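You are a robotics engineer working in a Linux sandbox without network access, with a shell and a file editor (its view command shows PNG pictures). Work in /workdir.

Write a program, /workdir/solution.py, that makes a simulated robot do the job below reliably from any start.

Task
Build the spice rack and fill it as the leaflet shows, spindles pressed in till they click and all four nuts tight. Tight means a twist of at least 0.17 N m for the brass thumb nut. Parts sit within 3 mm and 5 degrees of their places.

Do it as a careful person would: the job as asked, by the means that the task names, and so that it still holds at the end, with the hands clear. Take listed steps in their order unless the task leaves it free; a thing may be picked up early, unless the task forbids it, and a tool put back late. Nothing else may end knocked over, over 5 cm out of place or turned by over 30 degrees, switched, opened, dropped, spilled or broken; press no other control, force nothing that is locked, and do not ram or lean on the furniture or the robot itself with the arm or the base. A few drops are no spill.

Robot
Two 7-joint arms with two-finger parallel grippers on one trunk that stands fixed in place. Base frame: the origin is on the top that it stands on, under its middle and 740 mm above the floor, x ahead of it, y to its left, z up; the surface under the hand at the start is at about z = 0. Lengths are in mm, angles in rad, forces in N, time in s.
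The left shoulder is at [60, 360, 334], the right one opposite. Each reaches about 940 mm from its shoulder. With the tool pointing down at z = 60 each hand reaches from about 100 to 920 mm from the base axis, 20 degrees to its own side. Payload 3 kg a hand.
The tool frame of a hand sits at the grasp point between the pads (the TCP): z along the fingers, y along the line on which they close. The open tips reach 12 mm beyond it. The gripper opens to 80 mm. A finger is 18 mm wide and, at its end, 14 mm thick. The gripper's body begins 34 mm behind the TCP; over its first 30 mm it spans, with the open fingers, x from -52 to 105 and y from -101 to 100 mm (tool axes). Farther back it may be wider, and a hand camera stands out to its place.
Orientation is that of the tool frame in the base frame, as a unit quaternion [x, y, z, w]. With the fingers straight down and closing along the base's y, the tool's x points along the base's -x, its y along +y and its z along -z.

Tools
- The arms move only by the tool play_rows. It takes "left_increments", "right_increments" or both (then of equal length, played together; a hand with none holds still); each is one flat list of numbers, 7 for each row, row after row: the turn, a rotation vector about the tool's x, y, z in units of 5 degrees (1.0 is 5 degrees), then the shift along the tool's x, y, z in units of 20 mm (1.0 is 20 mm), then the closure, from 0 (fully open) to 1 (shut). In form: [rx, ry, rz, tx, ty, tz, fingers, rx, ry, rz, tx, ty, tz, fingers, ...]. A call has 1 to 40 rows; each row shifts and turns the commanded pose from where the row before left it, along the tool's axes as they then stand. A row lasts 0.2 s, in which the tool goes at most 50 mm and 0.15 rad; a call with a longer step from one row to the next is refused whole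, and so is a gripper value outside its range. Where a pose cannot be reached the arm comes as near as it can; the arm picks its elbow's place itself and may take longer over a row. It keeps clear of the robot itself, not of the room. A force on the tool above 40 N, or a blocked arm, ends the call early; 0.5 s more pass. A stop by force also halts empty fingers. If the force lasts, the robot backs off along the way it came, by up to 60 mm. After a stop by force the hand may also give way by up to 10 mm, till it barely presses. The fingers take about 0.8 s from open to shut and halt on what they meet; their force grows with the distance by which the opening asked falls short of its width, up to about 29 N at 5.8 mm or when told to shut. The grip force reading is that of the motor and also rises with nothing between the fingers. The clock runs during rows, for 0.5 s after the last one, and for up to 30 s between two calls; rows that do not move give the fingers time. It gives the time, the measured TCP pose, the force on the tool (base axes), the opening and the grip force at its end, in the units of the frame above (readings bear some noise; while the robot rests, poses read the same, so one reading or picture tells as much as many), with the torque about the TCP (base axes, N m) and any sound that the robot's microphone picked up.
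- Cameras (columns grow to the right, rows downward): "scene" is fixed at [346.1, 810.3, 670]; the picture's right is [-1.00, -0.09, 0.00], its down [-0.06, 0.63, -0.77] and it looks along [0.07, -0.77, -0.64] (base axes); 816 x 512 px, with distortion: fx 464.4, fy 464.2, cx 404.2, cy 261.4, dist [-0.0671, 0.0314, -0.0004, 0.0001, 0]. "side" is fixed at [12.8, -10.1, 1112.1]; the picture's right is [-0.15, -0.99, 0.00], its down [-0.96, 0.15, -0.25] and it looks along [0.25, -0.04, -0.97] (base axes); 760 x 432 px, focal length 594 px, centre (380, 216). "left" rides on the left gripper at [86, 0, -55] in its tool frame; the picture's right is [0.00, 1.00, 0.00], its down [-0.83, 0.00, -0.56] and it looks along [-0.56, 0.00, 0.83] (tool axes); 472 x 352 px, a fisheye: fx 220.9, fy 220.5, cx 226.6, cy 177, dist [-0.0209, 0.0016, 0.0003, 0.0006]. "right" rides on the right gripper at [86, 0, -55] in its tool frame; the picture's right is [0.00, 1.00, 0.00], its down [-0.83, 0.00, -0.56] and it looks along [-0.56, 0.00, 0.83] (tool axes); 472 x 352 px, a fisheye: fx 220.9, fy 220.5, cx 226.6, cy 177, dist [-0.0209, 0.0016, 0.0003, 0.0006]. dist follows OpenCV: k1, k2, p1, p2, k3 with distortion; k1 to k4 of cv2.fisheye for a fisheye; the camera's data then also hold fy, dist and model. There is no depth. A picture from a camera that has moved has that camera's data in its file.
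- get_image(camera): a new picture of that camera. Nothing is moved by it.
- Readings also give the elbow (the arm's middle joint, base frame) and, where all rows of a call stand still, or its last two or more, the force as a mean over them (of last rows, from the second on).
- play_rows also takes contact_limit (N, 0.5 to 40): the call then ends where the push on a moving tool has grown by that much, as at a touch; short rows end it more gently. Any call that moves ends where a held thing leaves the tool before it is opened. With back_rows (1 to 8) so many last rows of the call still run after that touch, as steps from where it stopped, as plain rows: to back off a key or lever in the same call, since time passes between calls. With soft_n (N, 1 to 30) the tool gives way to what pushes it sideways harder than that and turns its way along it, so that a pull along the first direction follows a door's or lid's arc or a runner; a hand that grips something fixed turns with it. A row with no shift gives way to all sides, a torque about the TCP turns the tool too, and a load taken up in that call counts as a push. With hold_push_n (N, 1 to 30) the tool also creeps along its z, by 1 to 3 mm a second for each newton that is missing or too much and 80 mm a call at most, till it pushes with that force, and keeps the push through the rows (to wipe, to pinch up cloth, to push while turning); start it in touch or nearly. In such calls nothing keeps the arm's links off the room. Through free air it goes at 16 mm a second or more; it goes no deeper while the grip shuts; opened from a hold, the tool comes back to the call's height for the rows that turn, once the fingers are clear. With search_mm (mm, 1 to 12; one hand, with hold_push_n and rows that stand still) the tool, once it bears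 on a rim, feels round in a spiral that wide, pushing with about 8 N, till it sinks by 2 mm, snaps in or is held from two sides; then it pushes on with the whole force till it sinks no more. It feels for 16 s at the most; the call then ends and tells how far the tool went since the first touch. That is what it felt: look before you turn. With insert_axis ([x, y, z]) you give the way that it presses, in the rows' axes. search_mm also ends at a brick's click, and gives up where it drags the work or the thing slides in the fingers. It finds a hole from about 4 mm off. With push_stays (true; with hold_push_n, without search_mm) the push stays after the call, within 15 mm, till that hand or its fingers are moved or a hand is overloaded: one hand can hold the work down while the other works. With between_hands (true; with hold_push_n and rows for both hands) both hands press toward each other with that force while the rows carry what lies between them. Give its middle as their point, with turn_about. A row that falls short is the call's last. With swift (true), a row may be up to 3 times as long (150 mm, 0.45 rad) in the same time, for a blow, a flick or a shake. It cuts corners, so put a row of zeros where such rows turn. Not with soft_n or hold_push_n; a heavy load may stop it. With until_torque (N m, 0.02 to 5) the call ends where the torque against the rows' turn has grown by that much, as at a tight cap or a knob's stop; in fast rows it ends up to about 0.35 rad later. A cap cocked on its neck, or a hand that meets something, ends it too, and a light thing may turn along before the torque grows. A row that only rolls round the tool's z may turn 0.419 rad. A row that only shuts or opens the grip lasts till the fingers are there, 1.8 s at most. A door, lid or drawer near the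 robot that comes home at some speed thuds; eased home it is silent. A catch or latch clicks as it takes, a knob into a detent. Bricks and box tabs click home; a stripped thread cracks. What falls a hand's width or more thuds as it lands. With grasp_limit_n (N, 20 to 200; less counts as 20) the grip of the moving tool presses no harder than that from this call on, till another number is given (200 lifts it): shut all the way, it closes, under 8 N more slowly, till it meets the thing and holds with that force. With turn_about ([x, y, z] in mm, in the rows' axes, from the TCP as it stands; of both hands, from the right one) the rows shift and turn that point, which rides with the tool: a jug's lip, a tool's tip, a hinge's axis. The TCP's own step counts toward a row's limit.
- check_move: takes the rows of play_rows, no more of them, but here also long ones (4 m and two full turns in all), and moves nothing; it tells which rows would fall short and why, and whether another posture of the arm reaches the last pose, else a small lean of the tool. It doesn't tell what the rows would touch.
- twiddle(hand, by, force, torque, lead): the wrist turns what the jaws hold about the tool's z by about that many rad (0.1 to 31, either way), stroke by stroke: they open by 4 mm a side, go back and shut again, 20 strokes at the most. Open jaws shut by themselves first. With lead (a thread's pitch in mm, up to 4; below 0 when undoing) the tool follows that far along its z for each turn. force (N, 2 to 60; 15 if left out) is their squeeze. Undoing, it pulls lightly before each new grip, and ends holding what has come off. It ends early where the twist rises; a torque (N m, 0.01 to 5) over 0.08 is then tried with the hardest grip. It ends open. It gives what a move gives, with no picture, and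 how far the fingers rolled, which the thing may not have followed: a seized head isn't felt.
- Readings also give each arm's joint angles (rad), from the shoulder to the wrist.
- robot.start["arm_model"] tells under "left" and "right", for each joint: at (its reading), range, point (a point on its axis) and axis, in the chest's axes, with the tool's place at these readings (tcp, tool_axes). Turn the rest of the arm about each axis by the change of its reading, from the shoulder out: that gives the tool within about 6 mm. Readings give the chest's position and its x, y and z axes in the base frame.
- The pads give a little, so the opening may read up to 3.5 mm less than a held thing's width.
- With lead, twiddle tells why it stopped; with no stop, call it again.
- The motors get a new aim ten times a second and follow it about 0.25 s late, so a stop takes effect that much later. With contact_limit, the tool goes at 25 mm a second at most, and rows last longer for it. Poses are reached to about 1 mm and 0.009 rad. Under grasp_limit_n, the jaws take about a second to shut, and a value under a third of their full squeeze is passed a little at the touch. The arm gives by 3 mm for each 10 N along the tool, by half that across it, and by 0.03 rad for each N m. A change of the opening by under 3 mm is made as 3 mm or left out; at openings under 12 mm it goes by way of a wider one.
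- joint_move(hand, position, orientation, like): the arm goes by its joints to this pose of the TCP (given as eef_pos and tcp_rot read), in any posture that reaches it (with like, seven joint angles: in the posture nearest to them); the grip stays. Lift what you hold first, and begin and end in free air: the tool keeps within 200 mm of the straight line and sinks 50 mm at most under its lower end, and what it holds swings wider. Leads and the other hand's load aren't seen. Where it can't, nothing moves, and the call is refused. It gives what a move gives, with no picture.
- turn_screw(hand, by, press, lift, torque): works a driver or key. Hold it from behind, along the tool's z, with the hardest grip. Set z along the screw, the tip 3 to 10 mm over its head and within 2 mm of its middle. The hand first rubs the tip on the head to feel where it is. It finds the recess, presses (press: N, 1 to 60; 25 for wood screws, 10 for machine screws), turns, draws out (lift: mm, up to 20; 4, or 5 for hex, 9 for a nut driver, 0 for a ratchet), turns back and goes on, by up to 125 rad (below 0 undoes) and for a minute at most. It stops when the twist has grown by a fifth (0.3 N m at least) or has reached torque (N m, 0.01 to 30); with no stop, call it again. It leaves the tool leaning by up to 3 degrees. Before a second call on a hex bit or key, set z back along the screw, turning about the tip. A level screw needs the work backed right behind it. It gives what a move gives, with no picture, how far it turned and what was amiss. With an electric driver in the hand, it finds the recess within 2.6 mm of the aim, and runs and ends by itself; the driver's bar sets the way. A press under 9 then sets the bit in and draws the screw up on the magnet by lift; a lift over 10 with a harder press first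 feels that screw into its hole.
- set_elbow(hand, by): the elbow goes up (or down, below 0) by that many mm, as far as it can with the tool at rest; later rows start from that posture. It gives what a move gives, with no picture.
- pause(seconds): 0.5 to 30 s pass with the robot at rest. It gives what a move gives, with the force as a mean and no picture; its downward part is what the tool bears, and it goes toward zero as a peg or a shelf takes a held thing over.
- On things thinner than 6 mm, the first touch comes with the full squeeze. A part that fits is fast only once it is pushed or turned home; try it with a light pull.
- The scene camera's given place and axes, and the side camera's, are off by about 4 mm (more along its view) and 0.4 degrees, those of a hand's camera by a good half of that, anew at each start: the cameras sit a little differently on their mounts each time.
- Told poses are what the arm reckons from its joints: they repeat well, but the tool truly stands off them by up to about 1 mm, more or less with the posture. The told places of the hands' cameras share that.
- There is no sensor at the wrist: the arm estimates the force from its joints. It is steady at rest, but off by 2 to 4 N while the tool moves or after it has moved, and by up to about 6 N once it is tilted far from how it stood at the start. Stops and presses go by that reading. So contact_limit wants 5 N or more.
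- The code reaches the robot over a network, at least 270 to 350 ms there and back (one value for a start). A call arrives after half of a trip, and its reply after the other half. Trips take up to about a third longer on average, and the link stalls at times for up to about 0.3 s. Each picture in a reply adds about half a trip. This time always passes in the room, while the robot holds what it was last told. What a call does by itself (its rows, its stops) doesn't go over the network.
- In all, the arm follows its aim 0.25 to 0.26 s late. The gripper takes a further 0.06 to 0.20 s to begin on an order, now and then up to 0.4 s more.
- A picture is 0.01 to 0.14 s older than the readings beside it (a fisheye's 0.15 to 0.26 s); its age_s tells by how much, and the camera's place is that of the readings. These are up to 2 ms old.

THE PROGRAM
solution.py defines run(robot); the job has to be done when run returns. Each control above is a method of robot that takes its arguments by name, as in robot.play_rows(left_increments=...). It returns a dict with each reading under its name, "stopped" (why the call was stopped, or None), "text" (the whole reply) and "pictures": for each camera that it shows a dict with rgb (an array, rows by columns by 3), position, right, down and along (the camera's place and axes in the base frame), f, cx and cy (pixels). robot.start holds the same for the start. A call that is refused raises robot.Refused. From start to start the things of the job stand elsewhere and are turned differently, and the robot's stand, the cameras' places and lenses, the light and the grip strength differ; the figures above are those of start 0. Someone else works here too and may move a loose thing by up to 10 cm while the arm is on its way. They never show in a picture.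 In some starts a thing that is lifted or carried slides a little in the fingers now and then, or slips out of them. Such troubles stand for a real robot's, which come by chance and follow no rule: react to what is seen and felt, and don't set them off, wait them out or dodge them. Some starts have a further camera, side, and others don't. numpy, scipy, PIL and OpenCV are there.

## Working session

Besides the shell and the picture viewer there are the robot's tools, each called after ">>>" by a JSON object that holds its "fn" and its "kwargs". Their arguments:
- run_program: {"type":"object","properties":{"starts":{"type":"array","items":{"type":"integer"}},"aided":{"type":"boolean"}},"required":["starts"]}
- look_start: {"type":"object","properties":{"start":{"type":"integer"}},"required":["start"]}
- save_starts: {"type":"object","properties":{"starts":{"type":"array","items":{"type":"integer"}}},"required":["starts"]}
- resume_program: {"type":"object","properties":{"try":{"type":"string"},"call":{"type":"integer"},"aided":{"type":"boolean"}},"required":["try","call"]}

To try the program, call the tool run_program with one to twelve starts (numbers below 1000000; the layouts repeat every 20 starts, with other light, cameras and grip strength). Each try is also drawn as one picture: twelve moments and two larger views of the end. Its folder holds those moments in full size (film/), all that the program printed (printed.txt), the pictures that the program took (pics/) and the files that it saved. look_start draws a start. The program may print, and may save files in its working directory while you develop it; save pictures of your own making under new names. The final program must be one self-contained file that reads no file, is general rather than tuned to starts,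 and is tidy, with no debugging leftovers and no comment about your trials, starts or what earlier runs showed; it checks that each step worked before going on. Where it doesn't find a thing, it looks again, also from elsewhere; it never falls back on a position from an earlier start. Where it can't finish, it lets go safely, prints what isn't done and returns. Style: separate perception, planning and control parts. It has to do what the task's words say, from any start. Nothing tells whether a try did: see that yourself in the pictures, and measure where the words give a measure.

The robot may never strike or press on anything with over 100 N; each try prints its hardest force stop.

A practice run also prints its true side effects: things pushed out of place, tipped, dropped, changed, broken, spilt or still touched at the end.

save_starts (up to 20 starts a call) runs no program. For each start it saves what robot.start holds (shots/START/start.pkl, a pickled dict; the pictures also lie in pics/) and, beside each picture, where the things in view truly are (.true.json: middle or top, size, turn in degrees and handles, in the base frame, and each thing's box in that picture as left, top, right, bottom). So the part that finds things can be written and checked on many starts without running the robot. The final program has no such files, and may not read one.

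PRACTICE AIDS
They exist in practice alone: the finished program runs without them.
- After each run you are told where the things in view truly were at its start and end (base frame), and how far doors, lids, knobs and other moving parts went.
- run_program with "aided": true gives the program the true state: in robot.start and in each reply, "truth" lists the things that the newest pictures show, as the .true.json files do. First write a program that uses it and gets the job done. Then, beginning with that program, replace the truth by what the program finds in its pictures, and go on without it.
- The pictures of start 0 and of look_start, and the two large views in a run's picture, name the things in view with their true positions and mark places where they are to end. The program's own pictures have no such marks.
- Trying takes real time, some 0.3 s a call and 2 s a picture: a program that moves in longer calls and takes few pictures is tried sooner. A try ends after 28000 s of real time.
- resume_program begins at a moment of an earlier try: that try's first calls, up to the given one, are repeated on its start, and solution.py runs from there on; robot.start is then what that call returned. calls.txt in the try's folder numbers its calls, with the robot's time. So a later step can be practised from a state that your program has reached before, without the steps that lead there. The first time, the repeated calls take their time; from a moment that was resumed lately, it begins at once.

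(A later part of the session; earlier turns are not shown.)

```bash
cd /workdir; ls; ls dev; wc -l src/*.py; tail -5 dev/lmc1.txt; ps aux | grep python | head
```

```text
__pycache__
bak
dev
pics
runs
shots
solution.py
src
start0
__pycache__
a.png
a.txt
a1.py
a2.py
b.png
b.txt
build.sh
c.png
cal.py
cal2.py
cal3.py
cal4.py
calls.py
cfg.py
common.py
d1.py
dbg.py
devlog.py
drops.py
dropsp.py
e1.py
e2.py
ed.py
fallen.py
feas.py
gaps.py
hard.py
hk.py
inhand.py
inject.py
lay.py
lay2.py
leaflets.json
lf.py
lib0.py
lj.py
lj2.py
lmc.py
lmc1.txt
ln.py
ln2.py
ls.py
ls2.py
m0.png
m1.png
mc.py
mock.py
moved.py
ms.py
nt.sh
nuts.json
o.png
o1.txt
o2.txt
picks.pkl
plot.py
pool.pkl
q.py
q1.py
q2.py
q3.py
q4.py
q5.py
q6.py
q7.py
q8.py
q9.py
reg.py
rf.py
rm.py
s1.py
s2.py
s3.py
show.py
slides.py
slips.py
smoke.py
sol.py
stat.py
t1.py
t2.py
t3.py
t49.py
t51.py
t_guard.py
t_guard2.py
t_guard3.py
t_mech.py
t_nut.py
t_survey.py
tops.pkl
tops.py
tw.py
tw2.py
tw3.py
tw4.py
u1.py
u2.py
u3.py
u4.py
u5.py
u6.py
   138 src/a_geometry.py
   115 src/b_parts.py
   167 src/c0_cameras.py
   147 src/c1_fit.py
   380 src/c2_search.py
   160 src/d_kinematics.py
   181 src/e_planning.py
   535 src/f_grasps.py
   155 src/g_control.py
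   478 src/h_job.py
  2456 total
145 ok  enl4 23s
146 ok  Sshl0 enr5> grl3 grr5 50s
147 ok  Sshr0 enr6 grl6 nul2> nur2> nul3> 51s
148 ok  nur0> nur3> bll4 45s
149 ok  Syer0 Srel0 Sshl1 enr6 bol3 grr4 54s
agent    11637  0.0  0.0   4320  2628 ?        S    02:27   0:00 grep python
```

```bash
cd /workdir; cat src/a_geometry.py src/b_parts.py src/c0_cameras.py
```

```text
"""Builds the spice rack of the leaflet and fills it.

The file has five parts: geometry and the shapes of the parts, perception, planning, control, and the
job itself. Lengths are in mm, angles in rad, poses are 4 x 4 matrices in the robot's base frame.
"""
import itertools
from contextlib import contextmanager, suppress

import cv2
import numpy as np
from scipy.sparse.csgraph import dijkstra
from scipy.spatial.transform import Rotation

LEVEL = 0


def note(text, level=1):
    if level <= LEVEL:
        print(text)


# ======================================================================================================
# Geometry
# ======================================================================================================

def pose(position=(0, 0, 0), rotation=None):
    result = np.eye(4)
    result[:3, 3] = position
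    if rotation is not None:
        result[:3, :3] = rotation
    return result


def shift(x=0.0, y=0.0, z=0.0):
    return pose((x, y, z))


def turn(x=0.0, y=0.0, z=0.0):
    return pose(rotation=Rotation.from_rotvec((x, y, z)).as_matrix())


def on_table(x, y, yaw=0.0, z=0.0):
    return shift(x, y, z) @ turn(z=yaw)


def inverse(frame):
    return pose(-frame[:3, :3].T @ frame[:3, 3], frame[:3, :3].T)


def carry(frame, points):
    """Points of a frame, given in its parent frame."""
    return np.asarray(points, float) @ frame[:3, :3].T + frame[:3, 3]


def yaw_of(frame):
    return np.arctan2(frame[1, 0], frame[0, 0])


def tilt_of(frame):
    return np.arccos(np.clip(frame[2, 2], -1, 1))


def rotation_vector(matrix):
    return Rotation.from_matrix(matrix).as_rotvec()


def apart(first, second):
    """Distance and angle between two poses."""
    step = inverse(first) @ second
    return np.linalg.norm(step[:3, 3]), np.linalg.norm(rotation_vector(step[:3, :3]))


def unit(vectors):
    return vectors / (np.linalg.norm(vectors, axis=-1, keepdims=True) + 1e-12)


class Solid:
    """A box, or a cylinder about its z, with the pose of its middle and its half sizes."""

    def __init__(self, frame, half, is_round=False, colour=None):
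        self.frame, self.half, self.is_round, self.colour = frame, np.asarray(half, float), is_round, colour

    def moved(self, frame):
        return Solid(frame @ self.frame, self.half, self.is_round, self.colour)

    def grown(self, margin):
        return Solid(self.frame, self.half + margin, self.is_round, self.colour)

    @property
    def extent(self):
        """Half sizes along the axes of the parent frame."""
        return np.abs(self.frame[:3, :3]) @ self.half

    def local(self, points):
        return (points - self.frame[:3, 3]) @ self.frame[:3, :3]

    def distance(self, points):
        """Signed distance of points from the surface."""
        p = np.abs(self.local(points))
        if self.is_round:
            a, b = np.hypot(p[..., 0], p[..., 1]) - self.half[0], p[..., 2] - self.half[2]
            return np.hypot(np.maximum(a, 0), np.maximum(b, 0)) + np.minimum(np.maximum(a, b), 0)
        p -= self.half
        deepest = np.maximum(np.maximum(p[..., 0], p[..., 1]), p[..., 2])
        np.maximum(p, 0, out=p)
        return np.sqrt(np.einsum('...i,...i', p, p)) + np.minimum(deepest, 0)

    def hit(self, eye, rays):
        """How far each ray from the eye goes till it meets the solid; infinite if it misses."""
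        o, d = self.local(eye), rays @ self.frame[:3, :3]
        d = np.where(np.abs(d) < 1e-9, 1e-9, d)
        low, high = (-self.half - o) / d, (self.half - o) / d
        enter, leave = np.minimum(low, high).max(-1), np.maximum(low, high).min(-1)
        if self.is_round:
            a, b = (d[..., :2] ** 2).sum(-1), d[..., :2] @ o[:2]
            square = b * b - a * (o[:2] @ o[:2] - self.half[0] ** 2)
            root = np.sqrt(np.maximum(square, 0))
            enter = np.where(square > 0, np.maximum(enter, (-b - root) / a), np.inf)
            leave = np.minimum(leave, (-b + root) / a)
        return np.where((enter < leave) & (enter > 0), enter, np.inf)

    def spheres(self, largest=12.0):
        """Spheres (x, y, z, radius) that fill the solid."""
        radius = self.half[0] if self.is_round else min(self.half.min(), largest)
        reach = np.maximum(self.half - radius, 0)
        grid = [np.linspace(-r, r, int(np.ceil(r / max(radius, 7.0) * 1.2)) + 1) for r in reach]
        centres = carry(self.frame, np.stack(np.meshgrid(*grid), -1).reshape(-1, 3))
        return np.column_stack([centres, np.full(len(centres), radius + 1.5)])


def box(x, y, z, colour=None):
    """A box from three ranges; a single number stands for a size about zero."""
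    spans = np.array([(-s / 2, s / 2) if np.isscalar(s) else s for s in (x, y, z)], float)
    return Solid(pose(spans.mean(1)), (spans[:, 1] - spans[:, 0]) / 2, False, colour)


def cylinder(radius, z, colour=None, x=0.0, y=0.0):
    return Solid(shift(x, y, (z[0] + z[1]) / 2), (radius, radius, (z[1] - z[0]) / 2), True, colour)


# ======================================================================================================
# The parts: each frame has its origin under the part's middle, x along the part and z up
# ======================================================================================================

COLOURS = ('red', 'yellow', 'green', 'black')
SHELF_TOP = 18.0
STUD_X, STUD_Y, STUD_TOP = 127.0, 38.0, 89.0
NUT_HEIGHT = 14.0
SPINDLE_X = (-56.0, 0.0, 56.0)
POCKET_X = (-84.0, -28.0, 28.0, 84.0)
SHEET = shift(z=6) @ turn(x=np.radians(60))
DIAGRAM_DISCS = carry(SHEET, [(u, 44, 0) for u in (44.6, 81.8, 119.0, 156.2)])


def jar_shape(colour):
    return [cylinder(22, (76, 92), colour), cylinder(22, (0, 76))]


SHAPES = {
    'shelf': [box(276, 96, (0, SHELF_TOP), 'warm')]
    + [cylinder(2.6, (SHELF_TOP, STUD_TOP), None, x, y) for x in (-STUD_X, STUD_X) for y in (-STUD_Y, STUD_Y)],
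    'holder': [box(150, (-21, 69), (0, 16), 'warm'), box(120, 27, (16, 38))],
    'leaflet': [box((9, 193), (12, 77), (0, 0.2), 'warm').moved(SHEET)],
    'back board': [box(226, 9, (0, 60), 'warm')],
    'spindle': [cylinder(6.5, (10, 60), 'warm'), cylinder(3.4, (0, 10), 'warm'), cylinder(2.6, (60, 68), 'warm')],
    'end board': [box(96, 22, (0, 50), 'warm')],
    'grooved rail': [box(276, 20, (0, 10), 'warm')],
    'bored rail': [box(276, 20, (0, 10), 'warm')],
    'nut': [cylinder(10.5, (0, NUT_HEIGHT), 'warm'), cylinder(7, (NUT_HEIGHT, 17), 'warm')],
    **{f'{colour} jar': jar_shape(colour) for colour in COLOURS},
}
EASEL = [box(424, (-3, 299), (-30, 1)).moved(SHEET), box(424, (60, 215), (0, 100))]
JARS, BOARDS = [f'{colour} jar' for colour in COLOURS], ['back board', 'end board']
STRIPES = {jar: [cylinder(22.2, (z, z + 4), colour) for z in (23.5, 51.5)] for jar, colour in zip(JARS, COLOURS)}


def toppled(kind, **angles):
    """The pose of a part that is turned over, with its middle above the origin and its lowest point at z = 0."""
    solids = [solid.moved(turn(**angles)) for solid in SHAPES[kind]]
    corners = np.array([solid.frame[:3, 3] + side * solid.extent for solid in solids for side in (1, -1)])
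    low, high = corners.min(0), corners.max(0)
    return shift(*-(low + high)[:2] / 2, -low[2]) @ turn(**angles)


UPRIGHT, ON_END, FLAT, UPSIDE_DOWN = range(4)
STANCES = {kind: [np.eye(4)] for kind in SHAPES}
for jar in JARS:
    STANCES[jar].append(toppled(jar, y=np.pi / 2))
for lying in ('spindle', 'nut'):
    STANCES[lying] += [toppled(lying, y=np.pi / 2), toppled(lying, y=-np.pi / 2)]
STANCES['nut'].append(toppled('nut', x=np.pi))
NUT_ON_ITS_RIM = toppled('nut', y=np.pi / 2 + 0.35)
for board in BOARDS:
    STANCES[board] += [toppled(board, y=np.pi / 2), toppled(board, x=np.pi / 2)]


def is_upright(frame):
    return tilt_of(frame) < 0.5


class Thing:
    """A part, the holder or the leaflet, and its place: on the table, or in the frame of what supports it.

    A thing counts as `fallen` as long as it may be in another stance than the believed one.
    """

    def __init__(self, kind, place=None, support=None):
        self.kind, self.place, self.support = kind, place, support
        self.missing, self.fallen, self.fitted, self.seat = place is None, False, False, None

    @property
    def frame(self):
        return self.place if self.support is None else self.support.frame @ self.place

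    @property
    def root(self):
        return self.support or self

    @property
    def shape(self):
        return SHAPES[self.kind]

    @property
    def bulk(self):
        return max(self.shape, key=lambda solid: solid.half.prod())

    @property
    def stance(self):
        """Which of its kind's stances the thing is in."""
        return int(np.argmax([stance[2, :3] @ self.frame[2, :3] for stance in STANCES[self.kind]]))

    @property
    def bearing(self):
        """The pose that its stance gives it on its footing."""
        return STANCES[self.kind][self.stance]

    @property
    def footing(self):
        """The upright frame on the table to which its stance refers."""
        frame = self.frame @ inverse(self.bearing)
        return on_table(*frame[:2, 3], yaw_of(frame))

    def solids(self):
        return [solid.moved(self.frame) for solid in (EASEL if self.kind == 'leaflet' else self.shape)]


def hand_solids(opening):
    """The parts of the hand that its own camera sees, in the tool frame."""
    solids = [box(40, 202, (-70, -34))]
    for side in (-1, 1):
        for inner, outer, z, width in ((-1.5, 14, (-14, 12), 19), (6, 21, (-26, -12), 21), (3, 27, (-36, -22), 22)):
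            solids.append(box(width, sorted((side * (opening / 2 + inner), side * (opening / 2 + outer))), z))
    return solids


# ======================================================================================================
# Perception: cameras
# ======================================================================================================

FAR = 5000.0


def camera_pose(picture):
    axes = np.column_stack([picture['right'], picture['down'], picture['along']])
    return pose(picture['position'], Rotation.from_matrix(axes).as_matrix())


class Lens:
    """A hand camera: its optics, its told seat on the tool, and the error found in that seat."""

    def __init__(self, picture, tool):
        self.focal = np.array([picture['f'], picture.get('fy', picture['f'])], float)
        self.centre = np.array([picture['cx'], picture['cy']], float)
        self.bend = np.array(picture.get('dist', np.zeros(4)), float)[:4]
        self.seats = [inverse(tool) @ camera_pose(picture)]
        self.error, self.is_calibrated = np.eye(4), False
        height, width = picture['rgb'].shape[:2]
        self.size = np.array([width, height])
        grid = np.stack(np.meshgrid(np.arange(0, width, 2), np.arange(0, height, 2)), -1) + 0.5
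        self.grid_rays = self.rays(grid)
        self.lit = self.grid_rays[..., 2] > np.cos(1.03)

    @property
    def seat(self):
        mean = np.mean(self.seats, 0)
        return pose(mean[:3, 3], Rotation.from_matrix(mean[:3, :3]).as_matrix())

    def spread(self, angle):
        square = angle * angle
        k = self.bend
        return 1 + square * (k[0] + square * (k[1] + square * (k[2] + square * k[3])))

    def pixels(self, points):
        radius = np.hypot(points[..., 0], points[..., 1]) + 1e-9
        angle = np.minimum(np.arctan2(radius, points[..., 2]), 1.6)
        return self.centre + self.focal * points[..., :2] * (angle * self.spread(angle) / radius)[..., None]

    def rays(self, pixels):
        flat = (pixels - self.centre) / self.focal
        angle = radius = np.linalg.norm(flat, axis=-1, keepdims=True)
        for _ in range(4):
            angle = radius / self.spread(angle)
        return np.concatenate([unit(flat) * np.sin(angle), np.cos(angle)], -1)


def ramp(values, low, high):
    return np.clip((values - low) / (high - low), 0, 1)


def sample(image, pixels):
    flat = pixels.reshape(-1, pixels.shape[-2], 2).astype(np.float32)
    return cv2.remap(image, flat, None, cv2.INTER_LINEAR).reshape(pixels.shape[:-1])


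def nearest_hit(eye, rays, solids):
    """How far each ray goes till it meets one of the solids."""
    depth = np.full(rays.shape[:-1], np.inf)
    for solid in solids:
        towards = solid.frame[:3, 3] - eye
        distance, radius = np.linalg.norm(towards), np.linalg.norm(solid.half)
        near = rays @ towards > (np.sqrt(distance ** 2 - radius ** 2) if distance > radius else -np.inf)
        if near.any():
            depth[near] = np.minimum(depth[near], solid.hit(eye, rays[near]))
    return depth


class View:
    """One picture of a hand camera, with colours taken relative to the table's.

    `limbs` are the spheres (x, y, z, radius) that the arms filled when it was taken, and `load` is the
    shape of what the hand held, in the tool frame.
    """

    def __init__(self, picture, lens, tool, opening, limbs, load=()):
        self.lens, self.opening, self.limbs, self.load = lens, opening, limbs, load
        self.told = camera_pose(picture)
        lens.seats.append(inverse(tool) @ self.told)
        self.tool = self.told @ inverse(lens.seat)
        self.rgb = picture['rgb']
        self.table_colour = self._table_colour()

    @property
    def frame(self):
        return self.told @ self.lens.error

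    @property
    def eye(self):
        return self.frame[:3, 3]

    def hand(self, margin=2.0, loaded=True):
        solids = hand_solids(self.opening) + list(self.load if loaded else ())
        return [solid.grown(margin).moved(self.tool) for solid in solids]

    def pixels(self, points, frame=None):
        frame = self.frame if frame is None else frame
        return self.lens.pixels((points - frame[:3, 3]) @ frame[:3, :3])

    def shows(self, points, border=3):
        pixels = self.pixels(points)
        within = ((pixels > border) & (pixels < self.lens.size - 1 - border)).all(-1)
        return within & (unit(points - self.eye) @ self.frame[:3, 2] > np.cos(1.04 - border / self.lens.focal[0]))

    def sees(self, points, solids):
        """Which points are in the picture with none of the solids, and no part of the hand, before them."""
        ranges = np.linalg.norm(points - self.eye, axis=-1)
        return self.shows(points) & (nearest_hit(self.eye, unit(points - self.eye), solids + self.hand()) > ranges - 2)

    def depth(self, solids, spheres=()):
        """Distance to the solids and spheres for every second pixel."""
        depth = nearest_hit(self.eye, self.lens.grid_rays @ self.frame[:3, :3].T, solids)
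        for sphere in spheres:
            towards = (sphere[:3] - self.eye) @ self.frame[:3, :3]
            edge = np.sqrt(max(towards @ towards - sphere[3] ** 2, 1.0))
            depth[(self.lens.grid_rays @ towards > edge) & (depth > edge)] = edge
        return depth

    def sight(self, solids, spheres=()):
        """How far each pixel sees before it comes near the solids or spheres."""
        depth = np.where(self.lens.lit, np.minimum(self.depth(solids, spheres), FAR), 0).astype(np.float32)
        depth = cv2.erode(depth, np.ones((3, 3), np.uint8), borderValue=0)
        return cv2.resize(depth, tuple(self.lens.size.tolist()), interpolation=cv2.INTER_NEAREST)

    def _table_colour(self):
        rays = self.lens.grid_rays @ self.frame[:3, :3].T
        ground = self.eye + rays * (self.eye[2] / np.maximum(-rays[..., 2:], 0.05))
        colours = cv2.resize(self.rgb, rays.shape[1::-1], interpolation=cv2.INTER_AREA).astype(float) + 1
        plain = (self.lens.lit & np.isinf(self.depth(self.hand(4.0))) & (colours.min(-1) > 45)
                 & (colours.max(-1) < 1.7 * colours.min(-1)))
        on_top = plain & (ground[..., 0] > -50) & (ground[..., 0] < 650) & (np.abs(ground[..., 1]) < 520)
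        chosen = colours[on_top if on_top.sum() > 1500 else plain if plain.any() else self.lens.lit]
        return np.median(chosen / chosen[:, 1:2], 0) * np.percentile(chosen[:, 1], 60)

    def relative(self, blur=0.6):
        return cv2.GaussianBlur((self.rgb / self.table_colour).astype(np.float32), (0, 0), blur) + 0.03

    def contrast(self, colour):
        """A picture that is about 0 on the table and about 1 on things of the colour."""
        red, green, blue = cv2.split(self.relative())
        if colour == 'green':
            return (green - red) / (green + red) / 0.38
        if colour == 'black':
            return (0.95 - np.maximum(red, green)) / 0.62
        return (red - blue) / (0.45 if colour == 'warm' else 0.7)

    def likeness(self, colour):
        """How surely each pixel is of the colour, from 0 to 1; 'warm' is wood, brass, red or yellow."""
        red, green, blue = cv2.split(self.relative())
        warmth, redness = np.log(red / blue), np.log(red / green)
        dark = ramp(0.56 - np.maximum(red, green) + np.clip(-warmth, 0, 0.2), 0, 0.14)
        if colour == 'table':
            return ramp(0.3 - np.abs(warmth), 0, 0.14) * ramp(0.16 - np.abs(redness), 0, 0.08) * (1 - dark)
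        if colour == 'warm':
            return cv2.morphologyEx(ramp(warmth, 0.25, 0.55) * ramp(redness, 0.0, 0.08), cv2.MORPH_CLOSE, np.ones((3, 3)))
        if colour == 'red':
            return ramp(redness, 0.35, 0.6) * ramp(redness - 0.65 * warmth, 0, 0.15)
        if colour == 'yellow':
            return ramp(warmth, 0.5, 0.85) * ramp(0.3 * warmth - redness, 0, 0.08) * ramp(redness, -0.1, 0)
        if colour == 'green':
            return ramp(-redness, 0.2, 0.38) * ramp(-warmth, -0.2, 0)
        return dark * ramp(0.15 - warmth, 0, 0.15) * ramp(redness, -0.35, -0.2)
```

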